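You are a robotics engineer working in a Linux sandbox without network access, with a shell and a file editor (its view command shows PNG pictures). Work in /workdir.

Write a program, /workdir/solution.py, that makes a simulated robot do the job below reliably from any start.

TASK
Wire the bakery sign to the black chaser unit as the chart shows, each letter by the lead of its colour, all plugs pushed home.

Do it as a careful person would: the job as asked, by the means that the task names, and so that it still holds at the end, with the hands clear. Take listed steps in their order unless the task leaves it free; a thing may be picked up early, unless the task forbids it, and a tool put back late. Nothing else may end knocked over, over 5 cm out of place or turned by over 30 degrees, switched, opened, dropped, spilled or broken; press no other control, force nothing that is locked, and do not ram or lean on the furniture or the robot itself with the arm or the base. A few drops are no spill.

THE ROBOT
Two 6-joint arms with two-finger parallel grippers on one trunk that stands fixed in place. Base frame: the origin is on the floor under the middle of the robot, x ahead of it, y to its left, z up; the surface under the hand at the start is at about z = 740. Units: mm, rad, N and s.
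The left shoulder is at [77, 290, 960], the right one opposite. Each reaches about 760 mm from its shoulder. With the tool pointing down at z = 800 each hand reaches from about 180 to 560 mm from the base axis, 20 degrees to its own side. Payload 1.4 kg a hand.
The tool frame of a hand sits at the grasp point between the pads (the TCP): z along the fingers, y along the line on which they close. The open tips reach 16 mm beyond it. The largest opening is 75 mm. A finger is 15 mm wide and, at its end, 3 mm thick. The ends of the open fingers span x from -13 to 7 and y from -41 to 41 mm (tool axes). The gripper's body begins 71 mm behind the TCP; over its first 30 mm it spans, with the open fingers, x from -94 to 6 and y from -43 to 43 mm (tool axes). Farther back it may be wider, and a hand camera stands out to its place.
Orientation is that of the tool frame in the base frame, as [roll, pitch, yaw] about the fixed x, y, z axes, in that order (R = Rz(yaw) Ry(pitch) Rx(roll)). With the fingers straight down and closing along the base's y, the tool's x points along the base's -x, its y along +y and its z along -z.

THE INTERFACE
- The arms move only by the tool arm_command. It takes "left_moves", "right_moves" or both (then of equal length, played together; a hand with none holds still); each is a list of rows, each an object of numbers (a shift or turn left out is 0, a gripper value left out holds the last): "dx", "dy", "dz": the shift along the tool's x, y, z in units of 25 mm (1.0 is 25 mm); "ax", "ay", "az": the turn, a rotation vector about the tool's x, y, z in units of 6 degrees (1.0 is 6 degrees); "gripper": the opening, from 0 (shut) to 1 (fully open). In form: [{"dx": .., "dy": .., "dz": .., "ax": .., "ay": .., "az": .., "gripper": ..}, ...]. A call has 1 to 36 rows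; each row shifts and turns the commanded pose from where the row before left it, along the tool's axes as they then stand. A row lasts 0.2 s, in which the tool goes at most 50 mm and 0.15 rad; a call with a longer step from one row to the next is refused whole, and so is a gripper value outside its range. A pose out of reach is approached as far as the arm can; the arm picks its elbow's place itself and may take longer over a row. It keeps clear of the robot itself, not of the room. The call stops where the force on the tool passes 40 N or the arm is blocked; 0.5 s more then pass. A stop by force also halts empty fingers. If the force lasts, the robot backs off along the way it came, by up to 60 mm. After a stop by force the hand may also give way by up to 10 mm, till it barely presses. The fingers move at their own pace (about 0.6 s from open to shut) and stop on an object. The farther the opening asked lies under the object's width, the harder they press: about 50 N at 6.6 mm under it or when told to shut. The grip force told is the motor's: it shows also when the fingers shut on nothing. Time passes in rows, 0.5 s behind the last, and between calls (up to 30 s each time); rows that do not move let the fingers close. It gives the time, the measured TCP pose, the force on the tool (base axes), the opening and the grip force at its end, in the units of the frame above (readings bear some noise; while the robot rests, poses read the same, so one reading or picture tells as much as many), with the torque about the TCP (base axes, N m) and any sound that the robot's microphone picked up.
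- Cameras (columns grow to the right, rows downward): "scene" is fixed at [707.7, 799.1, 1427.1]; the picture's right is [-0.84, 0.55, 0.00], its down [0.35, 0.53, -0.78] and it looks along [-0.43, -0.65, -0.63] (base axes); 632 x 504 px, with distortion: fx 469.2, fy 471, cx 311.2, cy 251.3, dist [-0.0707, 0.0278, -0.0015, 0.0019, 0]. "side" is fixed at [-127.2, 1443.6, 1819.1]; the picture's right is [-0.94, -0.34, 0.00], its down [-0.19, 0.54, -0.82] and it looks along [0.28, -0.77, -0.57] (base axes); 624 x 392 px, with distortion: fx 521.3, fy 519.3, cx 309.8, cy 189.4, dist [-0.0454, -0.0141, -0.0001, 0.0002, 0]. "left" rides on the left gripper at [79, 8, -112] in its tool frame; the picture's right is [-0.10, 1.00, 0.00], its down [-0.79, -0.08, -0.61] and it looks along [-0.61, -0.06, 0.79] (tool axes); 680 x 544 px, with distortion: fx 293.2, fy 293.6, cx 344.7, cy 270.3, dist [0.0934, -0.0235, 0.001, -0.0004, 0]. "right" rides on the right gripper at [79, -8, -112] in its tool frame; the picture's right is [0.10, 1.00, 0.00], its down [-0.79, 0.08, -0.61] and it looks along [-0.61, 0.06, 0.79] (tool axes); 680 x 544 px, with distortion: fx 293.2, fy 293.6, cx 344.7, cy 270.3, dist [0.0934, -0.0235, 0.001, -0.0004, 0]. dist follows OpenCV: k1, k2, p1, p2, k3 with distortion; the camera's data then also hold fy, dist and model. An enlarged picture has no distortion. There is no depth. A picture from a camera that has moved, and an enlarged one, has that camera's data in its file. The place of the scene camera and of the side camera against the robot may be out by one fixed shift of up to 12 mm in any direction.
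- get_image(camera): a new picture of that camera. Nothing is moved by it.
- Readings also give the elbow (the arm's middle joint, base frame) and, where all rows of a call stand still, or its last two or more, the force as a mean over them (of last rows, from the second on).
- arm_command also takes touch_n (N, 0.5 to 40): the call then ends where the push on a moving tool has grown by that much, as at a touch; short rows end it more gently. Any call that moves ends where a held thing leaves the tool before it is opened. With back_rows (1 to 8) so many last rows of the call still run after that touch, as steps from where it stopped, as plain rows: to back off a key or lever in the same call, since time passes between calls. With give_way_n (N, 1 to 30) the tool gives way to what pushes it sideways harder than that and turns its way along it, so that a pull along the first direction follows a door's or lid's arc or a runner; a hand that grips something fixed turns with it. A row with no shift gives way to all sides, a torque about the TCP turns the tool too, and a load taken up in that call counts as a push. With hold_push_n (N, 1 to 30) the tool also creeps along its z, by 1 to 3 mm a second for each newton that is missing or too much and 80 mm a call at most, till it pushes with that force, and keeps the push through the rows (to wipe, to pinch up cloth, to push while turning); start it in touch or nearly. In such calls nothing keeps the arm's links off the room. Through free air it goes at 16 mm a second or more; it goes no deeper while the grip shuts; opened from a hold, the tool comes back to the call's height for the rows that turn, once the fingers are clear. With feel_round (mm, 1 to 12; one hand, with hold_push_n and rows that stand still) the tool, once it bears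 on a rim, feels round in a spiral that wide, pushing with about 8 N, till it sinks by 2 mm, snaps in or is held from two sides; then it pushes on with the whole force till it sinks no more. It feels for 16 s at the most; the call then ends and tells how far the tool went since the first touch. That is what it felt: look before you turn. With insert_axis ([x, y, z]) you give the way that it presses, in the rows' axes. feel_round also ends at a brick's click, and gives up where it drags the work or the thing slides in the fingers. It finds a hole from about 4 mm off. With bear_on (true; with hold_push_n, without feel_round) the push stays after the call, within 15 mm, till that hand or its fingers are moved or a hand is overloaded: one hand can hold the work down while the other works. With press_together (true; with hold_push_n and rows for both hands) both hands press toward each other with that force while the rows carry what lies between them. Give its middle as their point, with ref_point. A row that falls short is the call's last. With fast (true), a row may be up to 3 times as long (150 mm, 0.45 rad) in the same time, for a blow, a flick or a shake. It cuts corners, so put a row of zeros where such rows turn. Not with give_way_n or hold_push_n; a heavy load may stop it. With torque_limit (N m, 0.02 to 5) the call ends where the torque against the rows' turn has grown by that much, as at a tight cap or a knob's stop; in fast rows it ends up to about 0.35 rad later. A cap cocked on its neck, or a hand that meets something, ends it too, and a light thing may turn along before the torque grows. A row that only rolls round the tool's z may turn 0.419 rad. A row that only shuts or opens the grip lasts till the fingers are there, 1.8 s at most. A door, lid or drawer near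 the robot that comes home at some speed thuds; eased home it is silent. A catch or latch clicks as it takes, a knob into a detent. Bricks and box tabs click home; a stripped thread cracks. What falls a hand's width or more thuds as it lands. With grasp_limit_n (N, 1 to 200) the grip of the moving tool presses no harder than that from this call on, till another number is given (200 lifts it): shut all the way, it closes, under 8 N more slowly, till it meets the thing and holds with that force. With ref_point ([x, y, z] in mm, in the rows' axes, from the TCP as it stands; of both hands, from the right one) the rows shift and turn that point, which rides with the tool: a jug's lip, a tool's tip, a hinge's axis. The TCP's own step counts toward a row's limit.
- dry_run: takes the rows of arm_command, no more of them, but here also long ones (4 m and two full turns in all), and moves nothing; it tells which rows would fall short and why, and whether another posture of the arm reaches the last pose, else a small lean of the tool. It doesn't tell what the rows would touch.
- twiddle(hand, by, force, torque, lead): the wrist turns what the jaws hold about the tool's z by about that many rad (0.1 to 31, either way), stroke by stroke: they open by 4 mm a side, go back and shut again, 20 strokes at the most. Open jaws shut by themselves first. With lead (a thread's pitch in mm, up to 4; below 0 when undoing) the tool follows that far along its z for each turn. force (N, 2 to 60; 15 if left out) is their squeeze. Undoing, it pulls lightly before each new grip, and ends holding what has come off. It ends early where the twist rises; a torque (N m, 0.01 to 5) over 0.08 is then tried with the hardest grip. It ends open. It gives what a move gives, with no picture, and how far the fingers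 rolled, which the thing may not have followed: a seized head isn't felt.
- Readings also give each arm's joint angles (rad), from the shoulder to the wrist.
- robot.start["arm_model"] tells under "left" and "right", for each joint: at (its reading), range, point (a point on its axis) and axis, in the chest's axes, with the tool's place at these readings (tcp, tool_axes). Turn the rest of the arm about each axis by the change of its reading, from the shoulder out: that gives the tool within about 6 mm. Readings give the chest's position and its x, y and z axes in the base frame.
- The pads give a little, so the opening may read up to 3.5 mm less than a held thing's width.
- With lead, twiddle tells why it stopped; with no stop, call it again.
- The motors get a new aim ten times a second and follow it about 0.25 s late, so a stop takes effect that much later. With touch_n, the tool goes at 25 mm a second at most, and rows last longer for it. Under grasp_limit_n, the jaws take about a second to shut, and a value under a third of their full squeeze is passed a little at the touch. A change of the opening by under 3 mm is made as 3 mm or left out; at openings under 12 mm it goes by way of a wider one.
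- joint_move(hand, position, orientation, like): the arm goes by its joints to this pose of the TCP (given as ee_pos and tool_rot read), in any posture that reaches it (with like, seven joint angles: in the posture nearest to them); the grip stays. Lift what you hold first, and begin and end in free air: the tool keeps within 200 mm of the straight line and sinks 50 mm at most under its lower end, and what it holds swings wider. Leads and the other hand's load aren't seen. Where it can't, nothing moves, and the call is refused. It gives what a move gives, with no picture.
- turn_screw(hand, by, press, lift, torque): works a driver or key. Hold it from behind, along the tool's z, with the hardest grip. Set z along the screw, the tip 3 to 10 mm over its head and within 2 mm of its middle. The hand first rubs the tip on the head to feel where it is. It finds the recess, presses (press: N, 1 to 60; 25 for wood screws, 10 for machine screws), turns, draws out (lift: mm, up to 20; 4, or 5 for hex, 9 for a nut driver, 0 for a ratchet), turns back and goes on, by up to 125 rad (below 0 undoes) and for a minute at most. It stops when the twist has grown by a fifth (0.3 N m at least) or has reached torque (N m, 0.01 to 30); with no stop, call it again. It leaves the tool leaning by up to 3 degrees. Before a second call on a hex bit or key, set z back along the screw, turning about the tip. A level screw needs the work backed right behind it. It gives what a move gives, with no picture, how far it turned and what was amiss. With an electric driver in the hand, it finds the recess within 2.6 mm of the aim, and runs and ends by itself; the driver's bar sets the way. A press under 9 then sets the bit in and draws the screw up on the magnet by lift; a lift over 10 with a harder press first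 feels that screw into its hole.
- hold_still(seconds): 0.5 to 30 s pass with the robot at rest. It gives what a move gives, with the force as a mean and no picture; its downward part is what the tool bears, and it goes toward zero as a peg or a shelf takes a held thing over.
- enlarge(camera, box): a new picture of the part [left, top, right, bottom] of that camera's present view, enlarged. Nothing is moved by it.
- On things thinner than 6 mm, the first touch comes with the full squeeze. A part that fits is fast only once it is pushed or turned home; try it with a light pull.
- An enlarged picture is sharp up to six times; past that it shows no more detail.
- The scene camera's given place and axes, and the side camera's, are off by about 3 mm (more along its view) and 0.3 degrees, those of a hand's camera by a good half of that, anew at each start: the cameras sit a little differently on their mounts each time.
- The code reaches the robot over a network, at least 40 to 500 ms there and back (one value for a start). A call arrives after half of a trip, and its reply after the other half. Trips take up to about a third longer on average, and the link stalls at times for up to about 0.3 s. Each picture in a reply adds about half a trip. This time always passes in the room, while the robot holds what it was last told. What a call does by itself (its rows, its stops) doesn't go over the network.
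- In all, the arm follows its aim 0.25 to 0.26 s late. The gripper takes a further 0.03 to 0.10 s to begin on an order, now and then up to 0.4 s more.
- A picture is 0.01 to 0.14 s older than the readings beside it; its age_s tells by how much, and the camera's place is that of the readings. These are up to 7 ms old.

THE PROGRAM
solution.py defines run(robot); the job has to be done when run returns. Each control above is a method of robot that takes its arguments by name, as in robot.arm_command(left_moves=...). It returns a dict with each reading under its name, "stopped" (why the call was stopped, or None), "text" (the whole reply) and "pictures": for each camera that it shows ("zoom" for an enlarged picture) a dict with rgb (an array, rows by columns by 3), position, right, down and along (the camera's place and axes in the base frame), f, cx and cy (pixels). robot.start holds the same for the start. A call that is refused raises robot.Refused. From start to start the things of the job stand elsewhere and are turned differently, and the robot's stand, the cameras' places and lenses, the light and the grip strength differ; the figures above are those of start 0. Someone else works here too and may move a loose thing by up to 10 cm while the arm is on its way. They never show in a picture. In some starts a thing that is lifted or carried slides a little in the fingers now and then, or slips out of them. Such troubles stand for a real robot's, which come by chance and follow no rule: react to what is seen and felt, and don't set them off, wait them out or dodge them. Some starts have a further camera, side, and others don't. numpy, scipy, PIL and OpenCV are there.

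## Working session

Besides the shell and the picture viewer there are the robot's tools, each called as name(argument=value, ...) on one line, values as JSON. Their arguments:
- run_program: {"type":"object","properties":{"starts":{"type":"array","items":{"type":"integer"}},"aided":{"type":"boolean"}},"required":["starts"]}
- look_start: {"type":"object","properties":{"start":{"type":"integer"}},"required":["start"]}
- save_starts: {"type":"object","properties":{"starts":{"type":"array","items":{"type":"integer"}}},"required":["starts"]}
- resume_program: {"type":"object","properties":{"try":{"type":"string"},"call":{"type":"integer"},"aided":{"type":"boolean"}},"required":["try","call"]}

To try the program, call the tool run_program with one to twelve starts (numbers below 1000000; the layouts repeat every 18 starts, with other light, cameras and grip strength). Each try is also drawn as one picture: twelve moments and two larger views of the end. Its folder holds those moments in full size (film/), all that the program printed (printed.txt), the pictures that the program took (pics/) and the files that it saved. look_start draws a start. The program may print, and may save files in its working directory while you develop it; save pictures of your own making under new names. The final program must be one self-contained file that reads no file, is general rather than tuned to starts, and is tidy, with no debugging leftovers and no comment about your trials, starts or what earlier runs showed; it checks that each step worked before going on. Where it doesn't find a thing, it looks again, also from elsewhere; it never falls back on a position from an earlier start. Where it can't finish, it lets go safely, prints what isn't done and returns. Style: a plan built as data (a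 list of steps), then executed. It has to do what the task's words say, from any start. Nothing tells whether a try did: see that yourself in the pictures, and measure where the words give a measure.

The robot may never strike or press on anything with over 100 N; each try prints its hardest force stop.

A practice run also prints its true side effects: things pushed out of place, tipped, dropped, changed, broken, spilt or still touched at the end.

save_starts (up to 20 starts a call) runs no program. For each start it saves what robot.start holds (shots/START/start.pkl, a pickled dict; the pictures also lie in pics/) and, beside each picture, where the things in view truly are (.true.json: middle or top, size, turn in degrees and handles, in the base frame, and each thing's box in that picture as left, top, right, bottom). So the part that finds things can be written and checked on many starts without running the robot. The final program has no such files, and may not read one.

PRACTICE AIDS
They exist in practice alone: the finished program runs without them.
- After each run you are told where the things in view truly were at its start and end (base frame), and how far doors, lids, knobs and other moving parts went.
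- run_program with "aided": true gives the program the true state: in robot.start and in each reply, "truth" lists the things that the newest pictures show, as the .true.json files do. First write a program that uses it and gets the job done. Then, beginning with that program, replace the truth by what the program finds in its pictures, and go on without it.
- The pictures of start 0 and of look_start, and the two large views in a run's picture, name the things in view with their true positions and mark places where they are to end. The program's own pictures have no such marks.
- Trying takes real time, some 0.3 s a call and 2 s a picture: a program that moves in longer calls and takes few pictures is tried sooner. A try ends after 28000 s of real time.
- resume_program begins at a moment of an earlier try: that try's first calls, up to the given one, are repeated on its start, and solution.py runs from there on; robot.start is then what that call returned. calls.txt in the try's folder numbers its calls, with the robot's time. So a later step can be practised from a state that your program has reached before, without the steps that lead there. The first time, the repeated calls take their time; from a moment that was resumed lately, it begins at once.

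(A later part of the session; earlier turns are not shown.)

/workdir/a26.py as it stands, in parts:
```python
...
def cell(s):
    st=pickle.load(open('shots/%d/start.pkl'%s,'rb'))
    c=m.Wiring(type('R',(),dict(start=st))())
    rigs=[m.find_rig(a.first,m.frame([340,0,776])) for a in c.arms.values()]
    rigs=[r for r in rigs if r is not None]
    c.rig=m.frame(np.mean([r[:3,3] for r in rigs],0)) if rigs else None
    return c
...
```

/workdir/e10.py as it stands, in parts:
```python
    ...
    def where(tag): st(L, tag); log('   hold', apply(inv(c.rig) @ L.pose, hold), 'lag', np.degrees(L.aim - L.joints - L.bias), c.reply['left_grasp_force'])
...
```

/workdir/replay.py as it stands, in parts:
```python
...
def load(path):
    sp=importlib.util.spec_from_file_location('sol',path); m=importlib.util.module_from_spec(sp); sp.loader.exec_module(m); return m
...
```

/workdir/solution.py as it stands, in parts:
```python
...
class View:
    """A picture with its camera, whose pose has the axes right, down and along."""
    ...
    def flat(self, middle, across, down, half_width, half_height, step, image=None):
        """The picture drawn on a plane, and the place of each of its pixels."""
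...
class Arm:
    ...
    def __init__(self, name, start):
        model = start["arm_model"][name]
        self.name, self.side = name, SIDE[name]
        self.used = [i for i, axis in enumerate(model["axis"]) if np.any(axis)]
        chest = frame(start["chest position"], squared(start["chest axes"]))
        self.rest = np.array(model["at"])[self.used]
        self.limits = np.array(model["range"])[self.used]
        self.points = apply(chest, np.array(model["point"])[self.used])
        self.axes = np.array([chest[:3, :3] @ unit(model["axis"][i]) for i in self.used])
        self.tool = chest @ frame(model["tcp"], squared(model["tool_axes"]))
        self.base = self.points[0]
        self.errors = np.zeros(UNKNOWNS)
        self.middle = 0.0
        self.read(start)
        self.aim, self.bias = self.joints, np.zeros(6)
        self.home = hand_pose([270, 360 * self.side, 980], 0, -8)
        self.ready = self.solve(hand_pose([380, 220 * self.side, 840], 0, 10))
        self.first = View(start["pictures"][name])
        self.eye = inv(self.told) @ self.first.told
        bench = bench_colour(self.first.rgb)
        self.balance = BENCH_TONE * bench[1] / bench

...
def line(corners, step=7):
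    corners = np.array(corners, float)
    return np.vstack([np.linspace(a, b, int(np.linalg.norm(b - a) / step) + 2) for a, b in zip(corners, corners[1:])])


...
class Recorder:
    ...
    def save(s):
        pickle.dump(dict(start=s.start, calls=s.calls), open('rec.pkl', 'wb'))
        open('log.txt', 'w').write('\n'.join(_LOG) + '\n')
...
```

run_program(starts=[0,2,7,14], aided=true)

```text
start 0: the program ran to its end; ended at 829 s after 485 calls; force stops 0; side effects: none; picture: runs/032_start0/film.png
truly, at the start (base frame, mm): green jumper lead middle [465.0, -312.0, 743.0]; green barrel plug middle [313.0, -290.0, 746.0], turned -98.0 degrees; green barrel plug middle [616.0, -333.0, 746.0], turned -98.0 degrees; red jumper lead middle [444.0, 435.0, 743.0]; red barrel plug middle [296.0, 472.0, 746.0], turned -104.0 degrees; red barrel plug middle [593.0, 399.0, 746.0], turned -104.0 degrees; yellow jumper lead middle [346.0, -350.0, 743.0]; yellow barrel plug middle [193.0, -341.0, 746.0], turned -93.0 degrees; yellow barrel plug middle [499.0, -359.0, 746.0], turned -93.0 degrees; blue jumper lead middle [483.0, 293.0, 743.0]; blue barrel plug middle [330.0, 286.0, 746.0], turned -87.0 degrees; blue barrel plug middle [636.0, 302.0, 746.0], turned -87.0 degrees; white jumper lead middle [355.0, 350.0, 743.0]; white barrel plug middle [202.0, 345.0, 746.0], turned -88.0 degrees; white barrel plug middle [508.0, 356.0, 746.0], turned -88.0 degrees; orange jumper lead middle [431.0, -240.0, 743.0]
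truly, at the end (base frame, mm): green jumper lead middle [324.0, 206.0, 781.0]; green barrel plug middle [282.0, 140.0, 788.0], turned -26.0 degrees; green barrel plug middle [443.0, 245.0, 770.0], turned -90.0 degrees; red jumper lead middle [341.0, 104.0, 786.0]; red barrel plug middle [282.0, 101.0, 788.0], turned -164.0 degrees; red barrel plug middle [443.0, 163.0, 770.0], turned -9.0 degrees; yellow jumper lead middle [340.0, 94.0, 778.0]; yellow barrel plug middle [282.0, 59.0, 788.0], turned -16.0 degrees; yellow barrel plug middle [443.0, 81.0, 770.0], turned -90.0 degrees; blue jumper lead middle [337.0, 24.0, 775.0]; blue barrel plug middle [281.0, 21.0, 788.0], turned -158.0 degrees; blue barrel plug middle [442.0, -1.0, 769.0], turned -90.0 degrees; white jumper lead middle [337.0, -56.0, 777.0]; white barrel plug middle [282.0, -20.0, 788.0], turned -162.0 degrees; white barrel plug middle [443.0, -83.0, 770.0], turned -90.0 degrees; orange jumper lead middle [342.0, -94.0, 778.0]
 yC:.17 yS:.16 bC:.13 bS:.16 wC:.17 wS:.13 rC:.17 rS:.19 gC:.13 gS:.19 oC:.13 oS:.13
VERDICT 10/12 g 0/-0.2 r 0/-0.4 y 0/-0.6 b 0/0.2 w 0/-1.1 o X/?

start 2: the program ran to its end; ended at 1058 s after 597 calls; force stops 3, the hardest at 40 N; side effects: none; picture: runs/032_start2/film.png
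truly, at the start (base frame, mm): green jumper lead middle [597.0, -190.0, 743.0]; green barrel plug middle [444.0, -186.0, 746.0], turned -91.0 degrees; green barrel plug middle [751.0, -194.0, 746.0], turned -91.0 degrees; red jumper lead middle [534.0, 500.0, 743.0]; red barrel plug middle [381.0, 493.0, 746.0], turned -87.0 degrees; red barrel plug middle [687.0, 509.0, 746.0], turned -85.0 degrees; yellow jumper lead middle [485.0, -293.0, 743.0]; yellow barrel plug middle [333.0, -273.0, 746.0], turned -97.0 degrees; yellow barrel plug middle [637.0, -311.0, 746.0], turned -97.0 degrees; blue jumper lead middle [572.0, 391.0, 743.0]; blue barrel plug middle [421.0, 363.0, 746.0], turned -79.0 degrees; blue barrel plug middle [722.0, 421.0, 746.0], turned -79.0 degrees; white jumper lead middle [450.0, 461.0, 743.0]; white barrel plug middle [305.0, 412.0, 746.0], turned -75.0 degrees; white barrel plug middle [583.0, 534.0, 747.0], turned -55.0 degrees; orange jumper lead middle [484.0, -207.0, 743.0]
truly, at the end (base frame, mm): green jumper lead middle [307.0, 190.0, 772.0]; green barrel plug middle [382.0, 189.0, 788.0], turned -33.0 degrees; green barrel plug middle [219.0, 165.0, 670.0], turned -43.0 degrees; red jumper lead middle [442.0, 158.0, 777.0]; red barrel plug middle [383.0, 149.0, 788.0], turned -116.0 degrees; red barrel plug middle [543.0, 213.0, 770.0], turned 32.0 degrees; yellow jumper lead middle [314.0, 157.0, 774.0]; yellow barrel plug middle [382.0, 110.0, 788.0], turned -39.0 degrees; yellow barrel plug middle [213.0, 190.0, 681.0], turned -55.0 degrees; blue jumper lead middle [440.0, 79.0, 776.0]; blue barrel plug middle [382.0, 71.0, 788.0], turned -124.0 degrees; blue barrel plug middle [543.0, 49.0, 770.0], turned -90.0 degrees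; white jumper lead middle [440.0, 9.0, 774.0]; white barrel plug middle [382.0, 30.0, 788.0], turned -130.0 degrees; white barrel plug middle [542.0, -33.0, 769.0], turned -90.0 degrees; orange jumper lead middle [441.0, -48.0, 780.0]
yellow lead, sign end: no loose plug of this colour is to be seen
yellow lead, sign end: no loose plug of this colour is to be seen
yellow lead, sign end: no loose plug of this colour is to be seen
yellow lead, sign end: no loose plug of this colour is to be seen
FAILED sign yellow it did not come off in several goes
green lead, sign end: no loose plug of this colour is to be seen
green lead, sign end: no loose plug of this colour is to be seen
green lead, sign end: no loose plug of this colour is to be seen
green lead, sign end: no loose plug of this colour is to be seen
FAILED sign green it did not come off in several goes
 yC:.13 yS:TTTT bC:.17 bS:..21 wC:...32!.17 wS:.16 rC:.13 rS:.16 gC:.17 gS:TTTT oC:.17 oS:.19
VERDICT 8/12 g 0/X r 0/-0.0 y 0/X b 0/-0.5 w 0/0.3 o X/?

start 7: the program ran to its end; ended at 984 s after 517 calls; force stops 0; side effects: none; picture: runs/032_start7/film.png
truly, at the start (base frame, mm): green jumper lead middle [539.0, -375.0, 743.0]; green barrel plug middle [388.0, -387.0, 746.0], turned -95.0 degrees; green barrel plug middle [690.0, -354.0, 746.0], turned -89.0 degrees; red jumper lead middle [410.0, 342.0, 743.0]; red barrel plug middle [257.0, 357.0, 746.0], turned -95.0 degrees; red barrel plug middle [562.0, 329.0, 746.0], turned -95.0 degrees; yellow jumper lead middle [432.0, -449.0, 743.0]; yellow barrel plug middle [280.0, -426.0, 746.0], turned -98.0 degrees; yellow barrel plug middle [584.0, -471.0, 746.0], turned -98.0 degrees; blue jumper lead middle [403.0, 233.0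, 743.0]; blue barrel plug middle [250.0, 236.0, 746.0], turned -93.0 degrees; blue barrel plug middle [556.0, 241.0, 746.0], turned -85.0 degrees; white jumper lead middle [495.0, 248.0, 743.0]; white barrel plug middle [350.0, 296.0, 746.0], turned -108.0 degrees; white barrel plug middle [641.0, 200.0, 746.0], turned -109.0 degrees; orange jumper lead middle [436.0, -361.0, 744.0]
truly, at the end (base frame, mm): green jumper lead middle [377.0, 104.0, 777.0]; green barrel plug middle [332.0, 40.0, 788.0], turned -37.0 degrees; green barrel plug middle [493.0, 145.0, 770.0], turned -90.0 degrees; red jumper lead middle [389.0, 8.0, 781.0]; red barrel plug middle [331.0, 0.0, 788.0], turned -137.0 degrees; red barrel plug middle [493.0, 63.0, 770.0], turned -59.0 degrees; yellow jumper lead middle [383.0, 1.0, 783.0]; yellow barrel plug middle [332.0, -40.0, 789.0], turned 1.0 degrees; yellow barrel plug middle [493.0, -19.0, 770.0], turned -91.0 degrees; blue jumper lead middle [389.0, -75.0, 776.0]; blue barrel plug middle [332.0, -80.0, 788.0], turned -144.0 degrees; blue barrel plug middle [493.0, -101.0, 769.0], turned -90.0 degrees; white jumper lead middle [391.0, -137.0, 775.0]; white barrel plug middle [332.0, -120.0, 788.0], turned -147.0 degrees; white barrel plug middle [493.0, -183.0, 770.0], turned -91.0 degrees; orange jumper lead middle [392.0, -195.0, 780.0]
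 bC:.17 bS:.19 yC:.17 yS:....21 wC:.13 wS:s.16 rC:.21 rS:.13 gC:.17 gS:.19 oC:.17 oS:.19
VERDICT 10/12 g 0/-1.2 r 0/-1.0 y 1/-0.8 b 0/-0.5 w 0/-0.3 o X/?

start 14: the program ran to its end; ended at 28 s after 21 calls; force stops 0; side effects: none; picture: runs/032_start14/film.png
truly, at the start (base frame, mm): green jumper lead middle [519.0, -202.0, 743.0]; green barrel plug middle [366.0, -190.0, 746.0], turned -94.0 degrees; green barrel plug middle [672.0, -212.0, 746.0], turned -94.0 degrees; red jumper lead middle [456.0, 520.0, 743.0]; red barrel plug middle [303.0, 525.0, 746.0], turned -92.0 degrees; red barrel plug middle [609.0, 517.0, 746.0], turned -92.0 degrees; yellow jumper lead middle [396.0, -256.0, 743.0]; yellow barrel plug middle [243.0, -264.0, 746.0], turned -87.0 degrees; yellow barrel plug middle [549.0, -246.0, 746.0], turned -87.0 degrees; blue jumper lead middle [399.0, 423.0, 743.0]; blue barrel plug middle [246.0, 423.0, 746.0], turned -90.0 degrees; blue barrel plug middle [552.0, 424.0, 746.0], turned -90.0 degrees; white jumper lead middle [536.0, 471.0, 743.0]; white barrel plug middle [385.0, 497.0, 746.0], turned -100.0 degrees; white barrel plug middle [687.0, 446.0, 746.0], turned -100.0 degrees; orange jumper lead middle [461.0, -138.0, 743.0]
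truly, at the end (base frame, mm): green jumper lead middle [519.0, -202.0, 743.0]; green barrel plug middle [366.0, -190.0, 746.0], turned -94.0 degrees; green barrel plug middle [672.0, -212.0, 746.0], turned -94.0 degrees; red jumper lead middle [456.0, 520.0, 743.0]; red barrel plug middle [303.0, 525.0, 746.0], turned -92.0 degrees; red barrel plug middle [609.0, 517.0, 746.0], turned -92.0 degrees; yellow jumper lead middle [396.0, -256.0, 743.0]; yellow barrel plug middle [243.0, -264.0, 746.0], turned -87.0 degrees; yellow barrel plug middle [549.0, -246.0, 746.0], turned -87.0 degrees; blue jumper lead middle [399.0, 423.0, 743.0]; blue barrel plug middle [246.0, 423.0, 746.0], turned -90.0 degrees; blue barrel plug middle [552.0, 424.0, 746.0], turned -90.0 degrees; white jumper lead middle [536.0, 471.0, 743.0]; white barrel plug middle [385.0, 497.0, 746.0], turned -100.0 degrees; white barrel plug middle [687.0, 446.0, 746.0], turned -100.0 degrees; orange jumper lead middle [461.0, -138.0, 743.0]
         ~~^^^^^
  File "solution.py", line 1762, in whole
    c.learn_rig(); c.read_chart(); c.spot_leads(); log('rig', c.rig[:3, 3])
    ~~~~~~~~~~~^^
  File "solution.py", line 1581, in learn_rig
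    self.tour(arm)
    ~~~~~~~~~^^^^^
  File "solution.py", line 570, in tour
    self.go(arm, self.at_rig([x, s * y, z], s * yaw, tilt, s * roll), step=40)
    ~~~~~~~^^^^^^^^^^^^^^^^^^^^^^^^^^^^^^^^^^^^^^^^^^^^^^^^^^^^^^^^^^^^^^^^^^^
  File "solution.py", line 467, in go
    raise Trouble("a pose is out of the %s arm's reach" % arm.name)
<run_path>.Trouble: a pose is out of the right arm's reach
```

View /workdir/runs/032_start2/film.png

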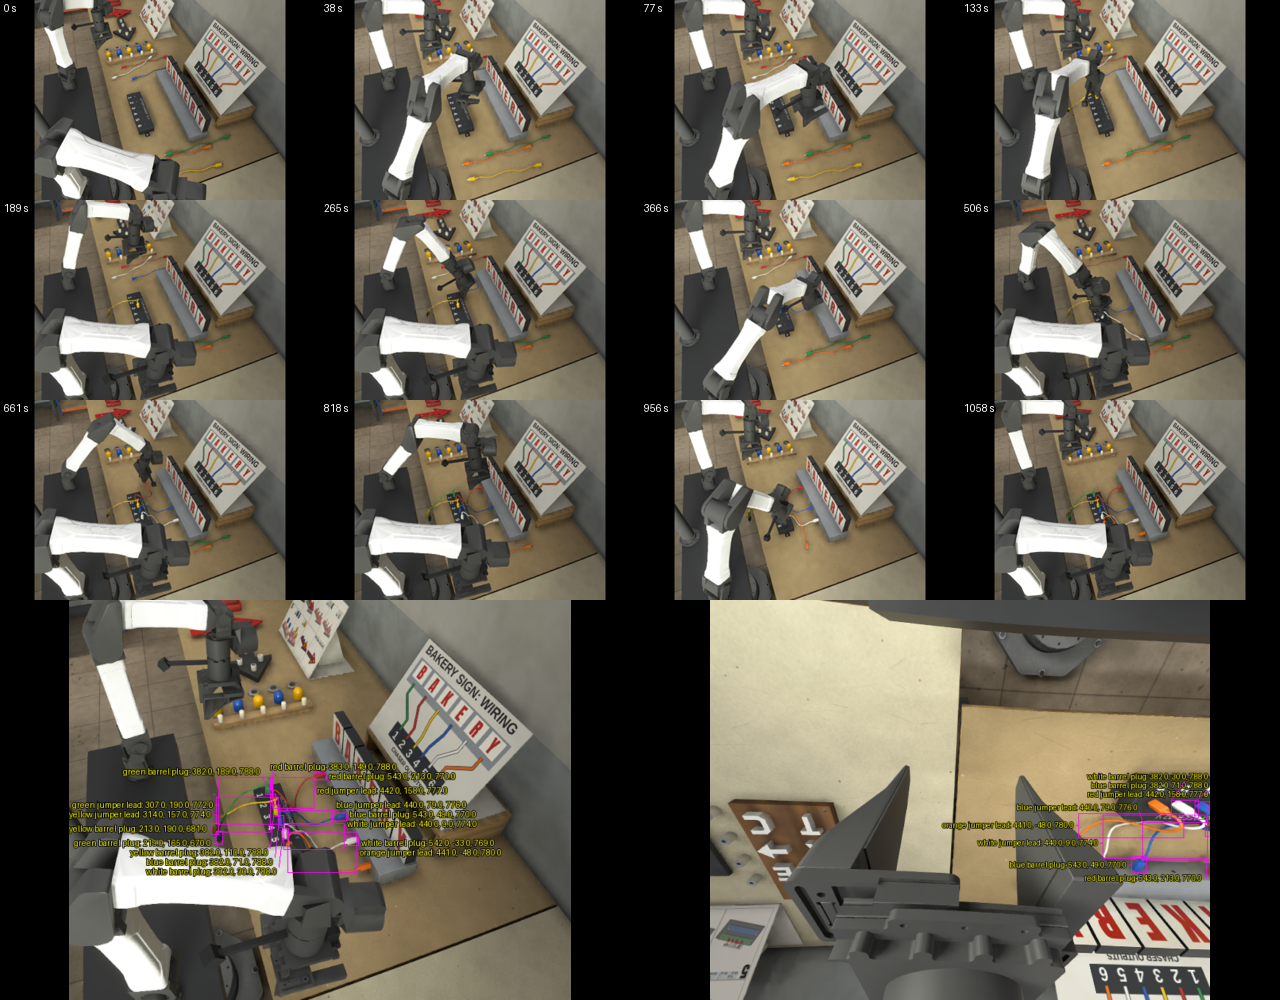

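```bash
cd /workdir; grep -n -E "=====|landing|TROUBLE|stopped|shift|take|\[" runs/032_start2/log.txt | grep -v -E "peck|shove|face|in hand|close look|shut|pivoted" | cut -c1-230 | head -90
```

```text
2:  51 rig [383.1  93.2 775.6]
3:  51 ===== chaser yellow t=77
4:  53 survey right yellow [('0.85', 'rig [ -48.9 -361.6  -29.6] h 171'), ('0.67', 'rig [ 255.5 -400.7  -29.6] h -15'), ('0.46', 'rig [  55.4 -374.6  -29.6] h 12')] [array([ -52., -366.,  -30.]), array([ 251., -406.,  -30.])]
6:  54 take right Take(way=-1, tilt=-10, roll=0, back=10.5, opening=30)
12:  75 landing [-122.1  165.5  -29.6] 35
17:  90    [heard: snap]
19:  93 ===== sign yellow t=156
20:  96 survey left yellow [('0.73', 'rig [-168.5  109.2  -29.6] h 150'), ('0.48', 'rig [-142.3   98.9  -29.6] h 144')] [array([-166.,   98.,  -93.]), array([-2., 17., 12.])]
23: 100 survey left yellow [] [array([-166.,   98.,  -93.]), array([-2., 17., 12.])]
24: 102 survey left yellow [] [array([-166.,   98.,  -93.]), array([-2., 17., 12.])]
25: 104 survey left yellow [] [array([-166.,   98.,  -93.]), array([-2., 16., 12.])]
26: 106 survey left yellow [('0.72', 'rig [-155.2   90.2  -29.6] h 177')] [array([-166.,   98.,  -93.]), array([-2., 17., 12.])]
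28: 109 survey left yellow [] [array([-166.,   98.,  -93.]), array([-2., 17., 12.])]
29: 109 TROUBLE no loose plug of this colour is to be seen
30: 111 survey left yellow [('0.75', 'rig [-168.3  109.3  -29.6] h 150'), ('0.50', 'rig [-144.    99.8  -29.6] h 141')] [array([-166.,   98.,  -93.]), array([-2., 17., 12.])]
33: 115 survey left yellow [] [array([-166.,   98.,  -93.]), array([-2., 17., 12.])]
34: 117 survey left yellow [] [array([-166.,   98.,  -93.]), array([-2., 17., 12.])]
35: 119 survey left yellow [] [array([-166.,   98.,  -93.]), array([-2., 17., 12.])]
36: 121 survey left yellow [('0.71', 'rig [-155.1   90.3  -29.6] h 177')] [array([-166.,   98.,  -93.]), array([-2., 17., 12.])]
38: 124 survey left yellow [] [array([-166.,   98.,  -93.]), array([-2., 17., 12.])]
39: 124 TROUBLE no loose plug of this colour is to be seen
40: 126 survey left yellow [('0.57', 'rig [-178.   114.8  -29.6] h 153'), ('0.50', 'rig [-143.8   99.9  -29.6] h 141')] [array([-166.,   98.,  -93.]), array([-2., 17., 12.])]
43: 130 survey left yellow [] [array([-166.,   98.,  -93.]), array([-2., 17., 12.])]
44: 132 survey left yellow [] [array([-166.,   98.,  -93.]), array([-2., 17., 12.])]
45: 134 survey left yellow [] [array([-166.,   98.,  -93.]), array([-2., 17., 12.])]
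46: 136 survey left yellow [('0.73', 'rig [-155.3   90.7  -29.6] h 177')] [array([-166.,   98.,  -93.]), array([-2., 17., 12.])]
48: 139 survey left yellow [] [array([-166.,   98.,  -93.]), array([-2., 17., 12.])]
49: 139 TROUBLE no loose plug of this colour is to be seen
50: 141 survey left yellow [('0.58', 'rig [-177.4  114.7  -29.6] h 153'), ('0.50', 'rig [-143.2   99.7  -29.6] h 141')] [array([-166.,   98.,  -93.]), array([-2., 17., 12.])]
53: 145 survey left yellow [] [array([-166.,   98.,  -93.]), array([-2., 17., 12.])]
54: 147 survey left yellow [] [array([-166.,   98.,  -93.]), array([-2., 17., 12.])]
55: 149 survey left yellow [] [array([-166.,   98.,  -93.]), array([-2., 17., 12.])]
56: 151 survey left yellow [('0.73', 'rig [-155.9   91.   -29.6] h 177')] [array([-166.,   98.,  -93.]), array([-2., 17., 12.])]
58: 154 survey left yellow [] [array([-166.,   98.,  -93.]), array([-2., 17., 12.])]
59: 154 TROUBLE no loose plug of this colour is to be seen
61: 154 ===== chaser blue t=238
62: 156 survey left blue [('0.92', 'rig [ 39.9 272.3 -29.6] h -165'), ('0.77', 'rig [335.  331.  -29.6] h 9'), ('0.61', 'rig [ 13.6 553.5 -29.6] h -120'), ('0.56', 'rig [  6.  578.9 -29.6] h 51')] [array([ 40., 270., -30.]), array
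63: 156 take left Take(way=-1, tilt=-10, roll=0, back=10.5, opening=30)
69: 176 landing [  95.  -184.5  -29.6] 35
75: 192    [heard: snap]
77: 195 ===== sign blue t=315
78: 198 survey right blue [('0.99', 'rig [ 109.4 -211.1  -29.6] h -81')] [array([ -2., -22.,  12.]), array([ 107., -216.,  -30.])]
79: 198 take right Take(way=1, tilt=22, roll=0, back=4.6, opening=30)
89: 224    [stopped: stopped in row 10 (right hand): the force on the tool passed its limit at 40 N (the readings are from after the stop); the commanded pose is now the measured one]
91: 225    [stopped: stopped in row 13 (right hand): the force on the tool passed its limit at 40 N (the readings are from after the stop); the commanded pose is now the measured one]
92: 225    [heard: snap]
94: 228 ===== chaser white t=381
95: 231 survey left white [('0.87', 'rig [200.3 444.3 -29.6] h 35'), ('0.77', 'rig [-79.  320.9 -29.6] h -166'), ('0.69', 'rig [-82.6 628.3 -29.6] h -85'), ('0.58', 'rig [ 66.8 636.2 -29.6] h -133'), ('0.56', 'rig [141.8 636.5 -29
98: 233 take left Take(way=-1, tilt=-10, roll=0, back=10.5, opening=30)
104: 254 landing [ 106.1 -186.4  -29.6] 35
122: 295    [heard: snap]
124: 298 ===== sign white t=516
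125: 301 survey right white [('0.92', 'rig [ 156.8 -236.   -29.6] h -58')] [array([ -2., -64.,  12.]), array([ 153., -242.,  -30.])]
126: 301 take right Take(way=1, tilt=30, roll=15, back=4.6, opening=24)
134: 323    [heard: snap]
136: 326 ===== chaser red t=567
137: 329 survey left red [('0.99', 'rig [ -2.8 403.6 -29.6] h -178'), ('0.80', 'rig [299.  418.8 -29.6] h 2')] [array([  1., 399., -30.]), array([308., 412., -30.])]
138: 329 take left Take(way=-1, tilt=-10, roll=0, back=10.5, opening=30)
144: 350 landing [ 95.  224.5 -29.6] 25
149: 365    [heard: snap]
151: 368 ===== sign red t=643
152: 370 survey left red [('0.98', 'rig [ 88.4 211.8 -29.6] h 101')] [array([-2., 56., 12.]), array([ 89., 208., -30.])]
153: 370 take left Take(way=1, tilt=22, roll=0, back=4.6, opening=30)
161: 392    [heard: snap]
163: 395 ===== chaser green t=693
164: 398 survey right green [('0.96', 'rig [  64.4 -273.3  -29.6] h -169')] [array([  59., -279.,  -30.]), array([ 364., -292.,  -30.])]
165: 398 take right Take(way=-1, tilt=-10, roll=0, back=10.5, opening=30)
172: 425 landing [-164.5    5.   -29.6] 25
178: 441    [heard: snap]
180: 444 ===== sign green t=799
181: 447 survey left green [('0.52', 'rig [-160.7   70.1  -29.6] h -157')] [array([-164.,   72., -106.]), array([-0., 95., 12.])]
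183: 451 survey left green [] [array([-164.,   72., -106.]), array([-0., 95., 12.])]
184: 453 survey left green [] [array([-164.,   72., -106.]), array([-0., 95., 12.])]
185: 455 survey left green [] [array([-164.,   72., -106.]), array([-0., 95., 12.])]
186: 457 survey left green [('0.49', 'rig [-151.7   81.9  -29.6] h -178')] [array([-164.,   72., -106.]), array([-0., 95., 12.])]
188: 460 survey left green [] [array([-164.,   72., -106.]), array([-0., 95., 12.])]
189: 460 TROUBLE no loose plug of this colour is to be seen
190: 462 survey left green [('0.57', 'rig [-162.4   69.   -29.6] h -154')] [array([-163.,   72., -106.]), array([-0., 95., 12.])]
192: 465 survey left green [] [array([-163.,   72., -106.]), array([-0., 95., 12.])]
193: 467 survey left green [] [array([-163.,   72., -106.]), array([-0., 95., 12.])]
194: 469 survey left green [] [array([-163.,   72., -106.]), array([-0., 95., 12.])]
195: 471 survey left green [('0.46', 'rig [-150.2   82.7  -29.6] h -178')] [array([-163.,   72., -106.]), array([-0., 95., 12.])]
197: 474 survey left green [] [array([-163.,   72., -106.]), array([-0., 95., 12.])]
198: 474 TROUBLE no loose plug of this colour is to be seen
199: 476 survey left green [('0.55', 'rig [-161.3   69.5  -29.6] h -157')] [array([-163.,   72., -106.]), array([-0., 95., 12.])]
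201: 479 survey left green [] [array([-163.,   72., -106.]), array([-0., 95., 12.])]
202: 481 survey left green [] [array([-163.,   72., -106.]), array([-0., 95., 12.])]
203: 483 survey left green [] [array([-163.,   72., -106.]), array([-0., 95., 12.])]
204: 485 survey left green [('0.50', 'rig [-150.5   81.5  -29.6] h -175')] [array([-163.,   72., -106.]), array([-0., 95., 12.])]
206: 488 survey left green [] [array([-163.,   72., -106.]), array([-0., 95., 12.])]
```

```bash
cd /workdir; cat > a28.py <<'EOF'
"""top-down of scene camera round the rig for all layouts"""
import pickle, numpy as np, replay, json, cv2, glob
m=replay.load('solution.py')
tiles=[]
for s in range(18):
    st=pickle.load(open('shots/%d/start.pkl'%s,'rb'))
    best=None
    for cam in ('left','right'):
        v=m.View(st['pictures'][cam])
        im,pl=v.flat(np.array([300,0,740.]),-m.Y,-m.X,500,220,2.5)
        best=im if best is None else np.where((pl[...,1:2]<0),im,best)
    best=best.astype(np.uint8).copy()
    for x in (100,150,200,250):
        r=int((520-x)/2.5); cv2.line(best,(0,r),(12,r),(255,0,0),1); cv2.putText(best,str(x),(14,r+3),0,0.3,(255,0,0))
    cv2.putText(best,str(s),(3,12),0,0.5,(0,0,255))
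    tiles.append(best)
im=np.vstack([np.hstack(tiles[i:i+3]) for i in range(0,18,3)])
replay.save('v/m.png',im); print(im.shape)
EOF
python3 a28.py; ls shots/2 shots/2/pics; python3 -c "
import json;d=json.load(open('/workdir/shots/2/pics/000_scene.true.json'));print([ (t['name'],t.get('centre')) for t in (d if isinstance(d,list) else d['things'])])"
```

```text
(1062, 1203, 3)
shots/2:
pics
start.pkl

shots/2/pics:
000_left.json
000_left.png
000_left.true.json
000_right.json
000_right.png
000_right.true.json
000_scene.json
000_scene.png
000_scene.true.json
000_side.json
000_side.png
000_side.true.json
[('green jumper lead', [597.0, -190.0, 743.0]), ('green barrel plug', [444.0, -186.0, 746.0]), ('green barrel plug', [751.0, -194.0, 746.0]), ('red jumper lead', [534.0, 500.0, 743.0]), ('red barrel plug', [381.0, 493.0, 746.0]), ('red barrel plug', [687.0, 509.0, 746.0]), ('yellow jumper lead', [485.0, -293.0, 743.0]), ('yellow barrel plug', [333.0, -273.0, 746.0]), ('yellow barrel plug', [637.0, -311.0, 746.0]), ('blue jumper lead', [572.0, 391.0, 743.0]), ('blue barrel plug', [421.0, 363.0, 746.0]), ('blue barrel plug', [722.0, 421.0, 746.0]), ('white jumper lead', [450.0, 461.0, 743.0]), ('white barrel plug', [305.0, 412.0, 746.0]), ('white barrel plug', [583.0, 534.0, 747.0]), ('orange jumper lead', [484.0, -207.0, 743.0])]
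```

View /workdir/v/m.png

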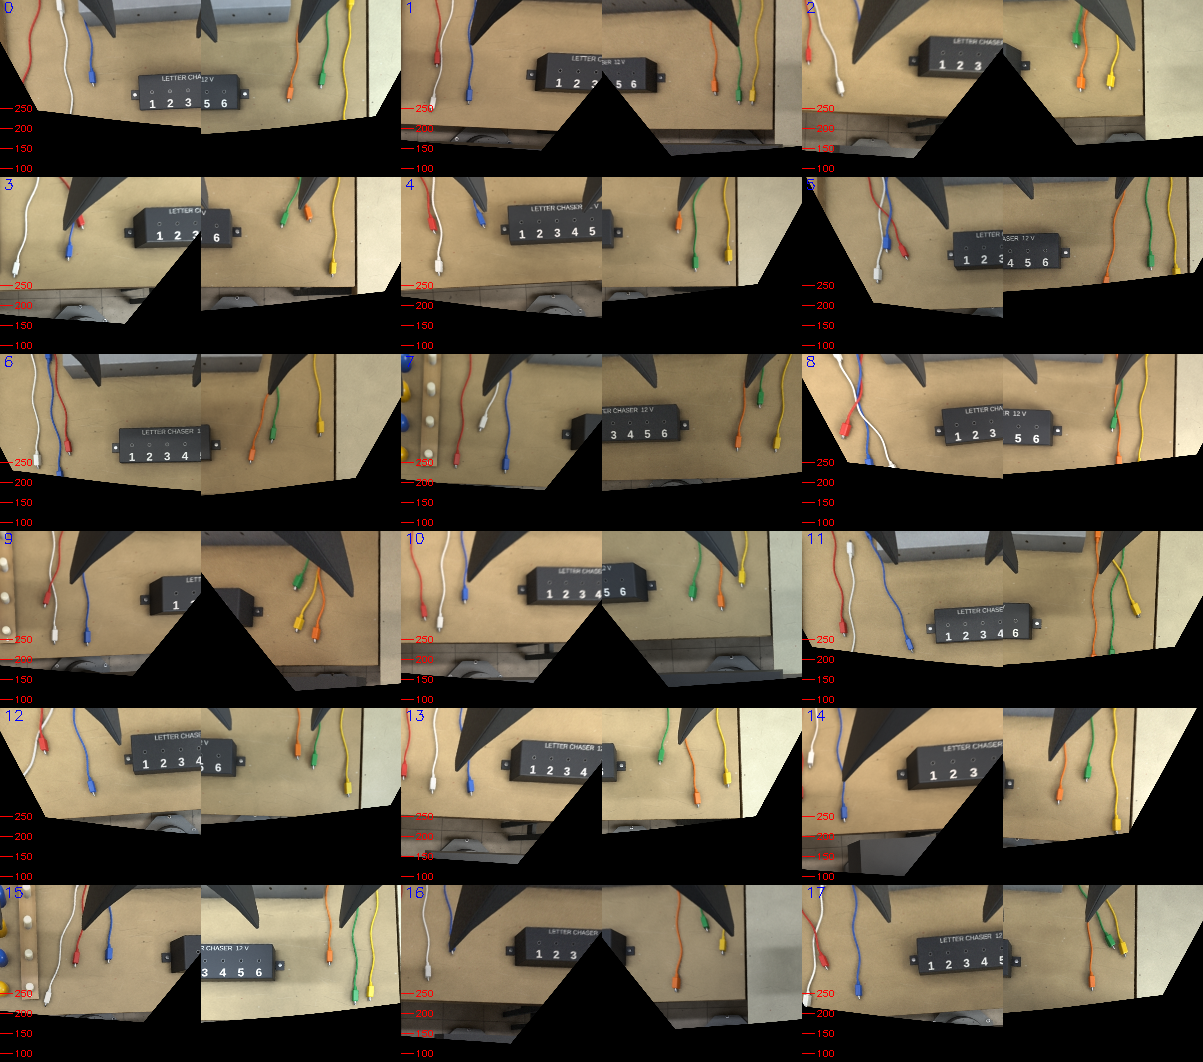

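```bash
cd /workdir; sed -n 77,123p runs/032_start2/log.txt | cut -c1-200; echo; grep -n -A22 "===== sign yellow" runs/032_start7/log.txt | cut -c1-200; grep -n -A22 "===== sign white" runs/032_start7/log.txt | cut -c1-200
```

```text
 195 ===== sign blue t=315
 198 survey right blue [('0.99', 'rig [ 109.4 -211.1  -29.6] h -81')] [array([ -2., -22.,  12.]), array([ 107., -216.,  -30.])]
 198 take right Take(way=1, tilt=22, roll=0, back=4.6, opening=30)
 200 close look 1.00 q 0.99 rig [ 109.8 -209.7  -29.5] h -81 moved [0.4 1.4 0.1]
 205 shut 12.40 off [ 1.2  2.  -1.7]
 208 in hand 0.67 c [-11.8  -0.2  15.1] g -68.1 tip [-33.1  -0.2  23.6] guess c [-9.6  0.  14.6] g -68.1
 210 insert right sign spin 12
 215 face: landed [1.8 8.  1.2] light 3.0 pressed 5.0 [5.  6.8 0.8] [-4.9  2.1  1.7]
 218 peck [ 0. -1.] landed [-1.2 -2.5] gain 0.2 [ 5.2 -2.8 -4. ]
 221 peck [ 0.2 -0.5] landed [-1.2  1.5] gain 2.4 [ 7.5 -2.1  2.1]
 222    shove 13: depth 4.8 [ 7.8 -1.4  1.4] 12.10
 223    shove 16: depth 5.8 [ 8.8 -1.1  2. ] 12.10
 224    [stopped: stopped in row 10 (right hand): the force on the tool passed its limit at 40 N (the readings are from after the stop); the commanded pose is now the measured one]
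 224    shove 19: depth 6.2 [ 9.2 -0.6  2.6] 12.10
 225    [stopped: stopped in row 13 (right hand): the force on the tool passed its limit at 40 N (the readings are from after the stop); the commanded pose is now the measured one]
 225    [heard: snap]
 225    shove 21: depth 11.6 [14.6  0.7  4.8] 12.10
 228 ===== chaser white t=381
 231 survey left white [('0.87', 'rig [200.3 444.3 -29.6] h 35'), ('0.77', 'rig [-79.  320.9 -29.6] h -166'), ('0.69', 'rig [-82.6 628.3 -29.6] h -85'), ('0.58', 'rig [ 66.8 636.2 -29.6] h -133'), ('0
 232 close look 1.00 q 0.99 rig [198.7 444.8 -29.5] h 35 moved [-1.6  0.4  0.1]
 233 close look 0.90 q 0.87 rig [-77.9 321.7 -29.4] h -165 moved [1.1 0.8 0.2]
 233 take left Take(way=-1, tilt=-10, roll=0, back=10.5, opening=30)
 235 close look 0.96 q 0.79 rig [-75.5 321.8 -28.9] h -165 moved [2.4 0.1 0.6]
 240 shut 12.40 off [-2.3 -0.5  1.2]
 246 in hand 0.69 c [5.7 1.4 8.4] g 79.7 tip [28.4  1.5 12.5] guess c [ 2.4  0.  13.1] g 79.7
 251 pivoted [ 50.6 111.4   4.1] 12.70
 254 in hand 0.72 c [-4.3  1.5 15.5] g 27.2 tip [ 6.2  1.4 35.9] guess c [ 1.6  1.4 17.5] g 24.0
 254 landing [ 106.1 -186.4  -29.6] 35
 258 in hand 0.70 c [-2.   0.3 13.9] g 11.0 tip [ 2.4  0.8 36.5] guess c [-4.3  1.5 15.5] g 27.2
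 260 insert left chaser spin -40
 265 face: landed [-0.8  5.4  0.4] light -0.7 pressed 0.2 [ 0.2  5.9 -0.2] [-6.6  4.5  8.6]
 268 peck [ 0.  -0.2] landed [3.8 0.7] gain -0.5 [-0.3  6.  -0.1]
 271 peck [ 0.  -0.2] landed [-0.5 -3.1] gain -0.9 [-0.7 -0.6 -3.5]
 274 peck [ 0.  -0.2] landed [-2.1  4.6] gain 1.5 [ 1.7 -1.8  4.2]
 275    shove 13: depth 3.0 [ 2.3 -0.9  4.1] 12.10
 276    shove 17: depth 2.3 [ 1.6 -2.   4.4] 12.10
 277    shove 21: depth 2.5 [ 1.7 -1.8  4.3] 12.10
 278    shove 25: depth 3.1 [ 2.4 -1.2  4.2] 12.10
 279    shove 29: depth 3.5 [ 2.7 -1.   4.1] 12.10
 280    shove 32: depth 4.1 [ 3.4 -1.8  3.8] 12.10
 283 in hand 0.75 c [-4.   0.9 14.6] g 27.2 tip [ 6.5  1.  35. ] guess c [-2.   0.3 13.9] g 11.0
 285 insert left chaser spin -40
 290 face: landed [-0.4  7.4 -0.2] light -0.3 pressed 0.4 [ 0.4  8.4 -1.3] [ 1.6 -1.2 12.5]
 293 peck [ 0.  -0.2] landed [-0.5 -0.8] gain 2.3 [ 2.7 -0.9 -2. ]
 294    shove 13: depth 5.0 [ 4.7  0.5 -1.2] 12.10
 295    [heard: snap]
 295    shove 17: depth 9.0 [ 8.7 -0.5 -1.1] 12.10

48: 158 ===== sign yellow t=288
49- 161 survey left yellow [('0.81', 'rig [154.  202.2 -29.6] h 40'), ('0.52', 'rig [ 55.3 103.3 -29.6] h 49')] [array([ 9., 23., 13.]), array([161., 209., -30.])]
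50- 162 close look 1.00 q 1.00 rig [153.6 202.  -29.5] h 38 moved [-0.5 -0.2  0.1]
51- 162 take left Take(way=1, tilt=26, roll=-15, back=4.6, opening=30)
52- 164 close look 1.00 q 0.97 rig [149.2 202.3 -29.9] h 37 moved [-4.4  0.4 -0.4]
53- 169 shut 12.50 off [ 0.2 -0.2  0.4]
54- 172 in hand 0.63 c [-8.1  1.3 23. ] g -63.6 tip [-28.7   1.2  33.2] guess c [-4.5  0.  21. ] g -63.7
55- 174 insert left sign spin 0
56- 179 face: landed [0.9 7.8 1.1] light 1.9 pressed 3.7 [3.7 9.3 1.6] [-10.8   2.6   1.3]
57- 182 peck [ 0.  -0.5] landed [ 3.5 -2.2] gain 0.4 [ 4.1  4.6 -1.5]
58- 185 peck [ 0.  -0.5] landed [-0.9  0.7] gain 0.7 [4.4 0.4 2.1]
59- 188 peck [ 0.2 -1. ] landed [-1.4 -0.5] gain 0.6 [4.3 0.3 0.6]
60- 191 peck [ 0.5 -1. ] landed [0.7 2.1] gain 3.1 [6.8 3.9 3.7]
61- 192    shove 13: depth 4.9 [6.8 3.  3.1] 11.70
62- 193    shove 16: depth 5.6 [7.5 2.5 3.8] 11.70
63- 194    shove 19: depth 7.2 [9.1 2.1 4.5] 11.70
64- 195    [heard: snap]
65- 195    shove 21: depth 9.7 [11.6  3.   3.5] 11.70
66- 198 ===== chaser white t=375
67- 200 survey left white [('0.92', 'rig [306.1 261.7 -29.6] h -23'), ('0.84', 'rig [ 17.1 355.9 -29.6] h 157'), ('0.67', 'rig [170.5 496.4 -29.6] h 46'), ('0.64', 'rig [ 18.5 630.6 -29.6] h -86'), ('
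68- 201 close look 1.00 q 0.91 rig [ 17.3 356.5 -29.4] h 158 moved [0.2 0.7 0.2]
69- 201 take left Take(way=-1, tilt=-10, roll=0, back=10.5, opening=30)
70- 203 close look 0.98 q 0.85 rig [ 18.6 355.1 -29.2] h 157 moved [ 1.3 -1.5  0.2]
82: 240 ===== sign white t=454
83- 243 survey right white [('0.89', 'rig [ 160.6 -209.3  -29.6] h -59')] [array([ 11., -56.,  12.]), array([ 175., -202.,  -30.])]
84- 244 close look 0.91 q 0.98 rig [ 160.4 -207.   -29.5] h -59 moved [-0.2  2.3  0.2]
85- 244 shift right Take(way=-1, tilt=-15, roll=0, back=23, opening=18) to rig [ 106.1 -186.4  -29.6] h -59
86- 246 close look 0.96 q 0.76 rig [ 161.3 -206.3  -29.5] h -59 moved [ 0.9  0.7 -0. ]
87- 250 shut 12.10 off [ 1.1  0.8 -0.3]
88- 257 survey right white [('0.86', 'rig [ 117.9 -215.   -29.6] h -80')] [array([ 11., -56.,  12.]), array([ 131., -207.,  -30.])]
89- 258 close look 0.95 q 0.94 rig [ 118.  -214.5  -29.4] h -84 moved [0.1 0.5 0.2]
90- 258 take right Take(way=1, tilt=22, roll=0, back=4.6, opening=30)
91- 260 close look 0.99 q 0.97 rig [ 117.2 -212.6  -29.2] h -84 moved [-0.7  2.   0.3]
92- 265 shut 12.50 off [ 1.7  2.8 -0.3]
93- 268 in hand 0.50 c [-8.6 -0.3 13.4] g -68.4 tip [-30.   -0.3  21.8] guess c [-10.    0.   15.7] g -68.3
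94- 270 insert right sign spin 0
95- 275 face: landed [-1.9  5.7 -1. ] light -1.0 pressed 0.2 [ 0.2  4.5 -0.2] [-12.1  -1.9   3.6]
96- 278 peck [0.  0.2] landed [-0.6  0.6] gain 2.7 [ 2.9 -2.9  1.3]
97- 279    shove 13: depth 5.2 [ 4.2 -2.2  0.8] 12.10
98- 280    [heard: snap]
99- 280    shove 16: depth 9.1 [ 8.2 -1.1  2.6] 12.10
100- 283 ===== chaser red t=537
101- 286 survey left red [('0.99', 'rig [-74.8 417.9 -29.6] h 175'), ('0.88', 'rig [228.5 388.3 -29.6] h -5')] [array([-73., 420., -30.]), array([233., 398., -30.])]
102- 286 take left Take(way=-1, tilt=-10, roll=0, back=10.5, opening=30)
103- 288 close look 1.00 q 0.89 rig [-73.5 417.9 -29.5] h 175 moved [ 1.3 -0.   0.1]
104- 293 shut 12.50 off [-3.4 -0.1  0.7]
```

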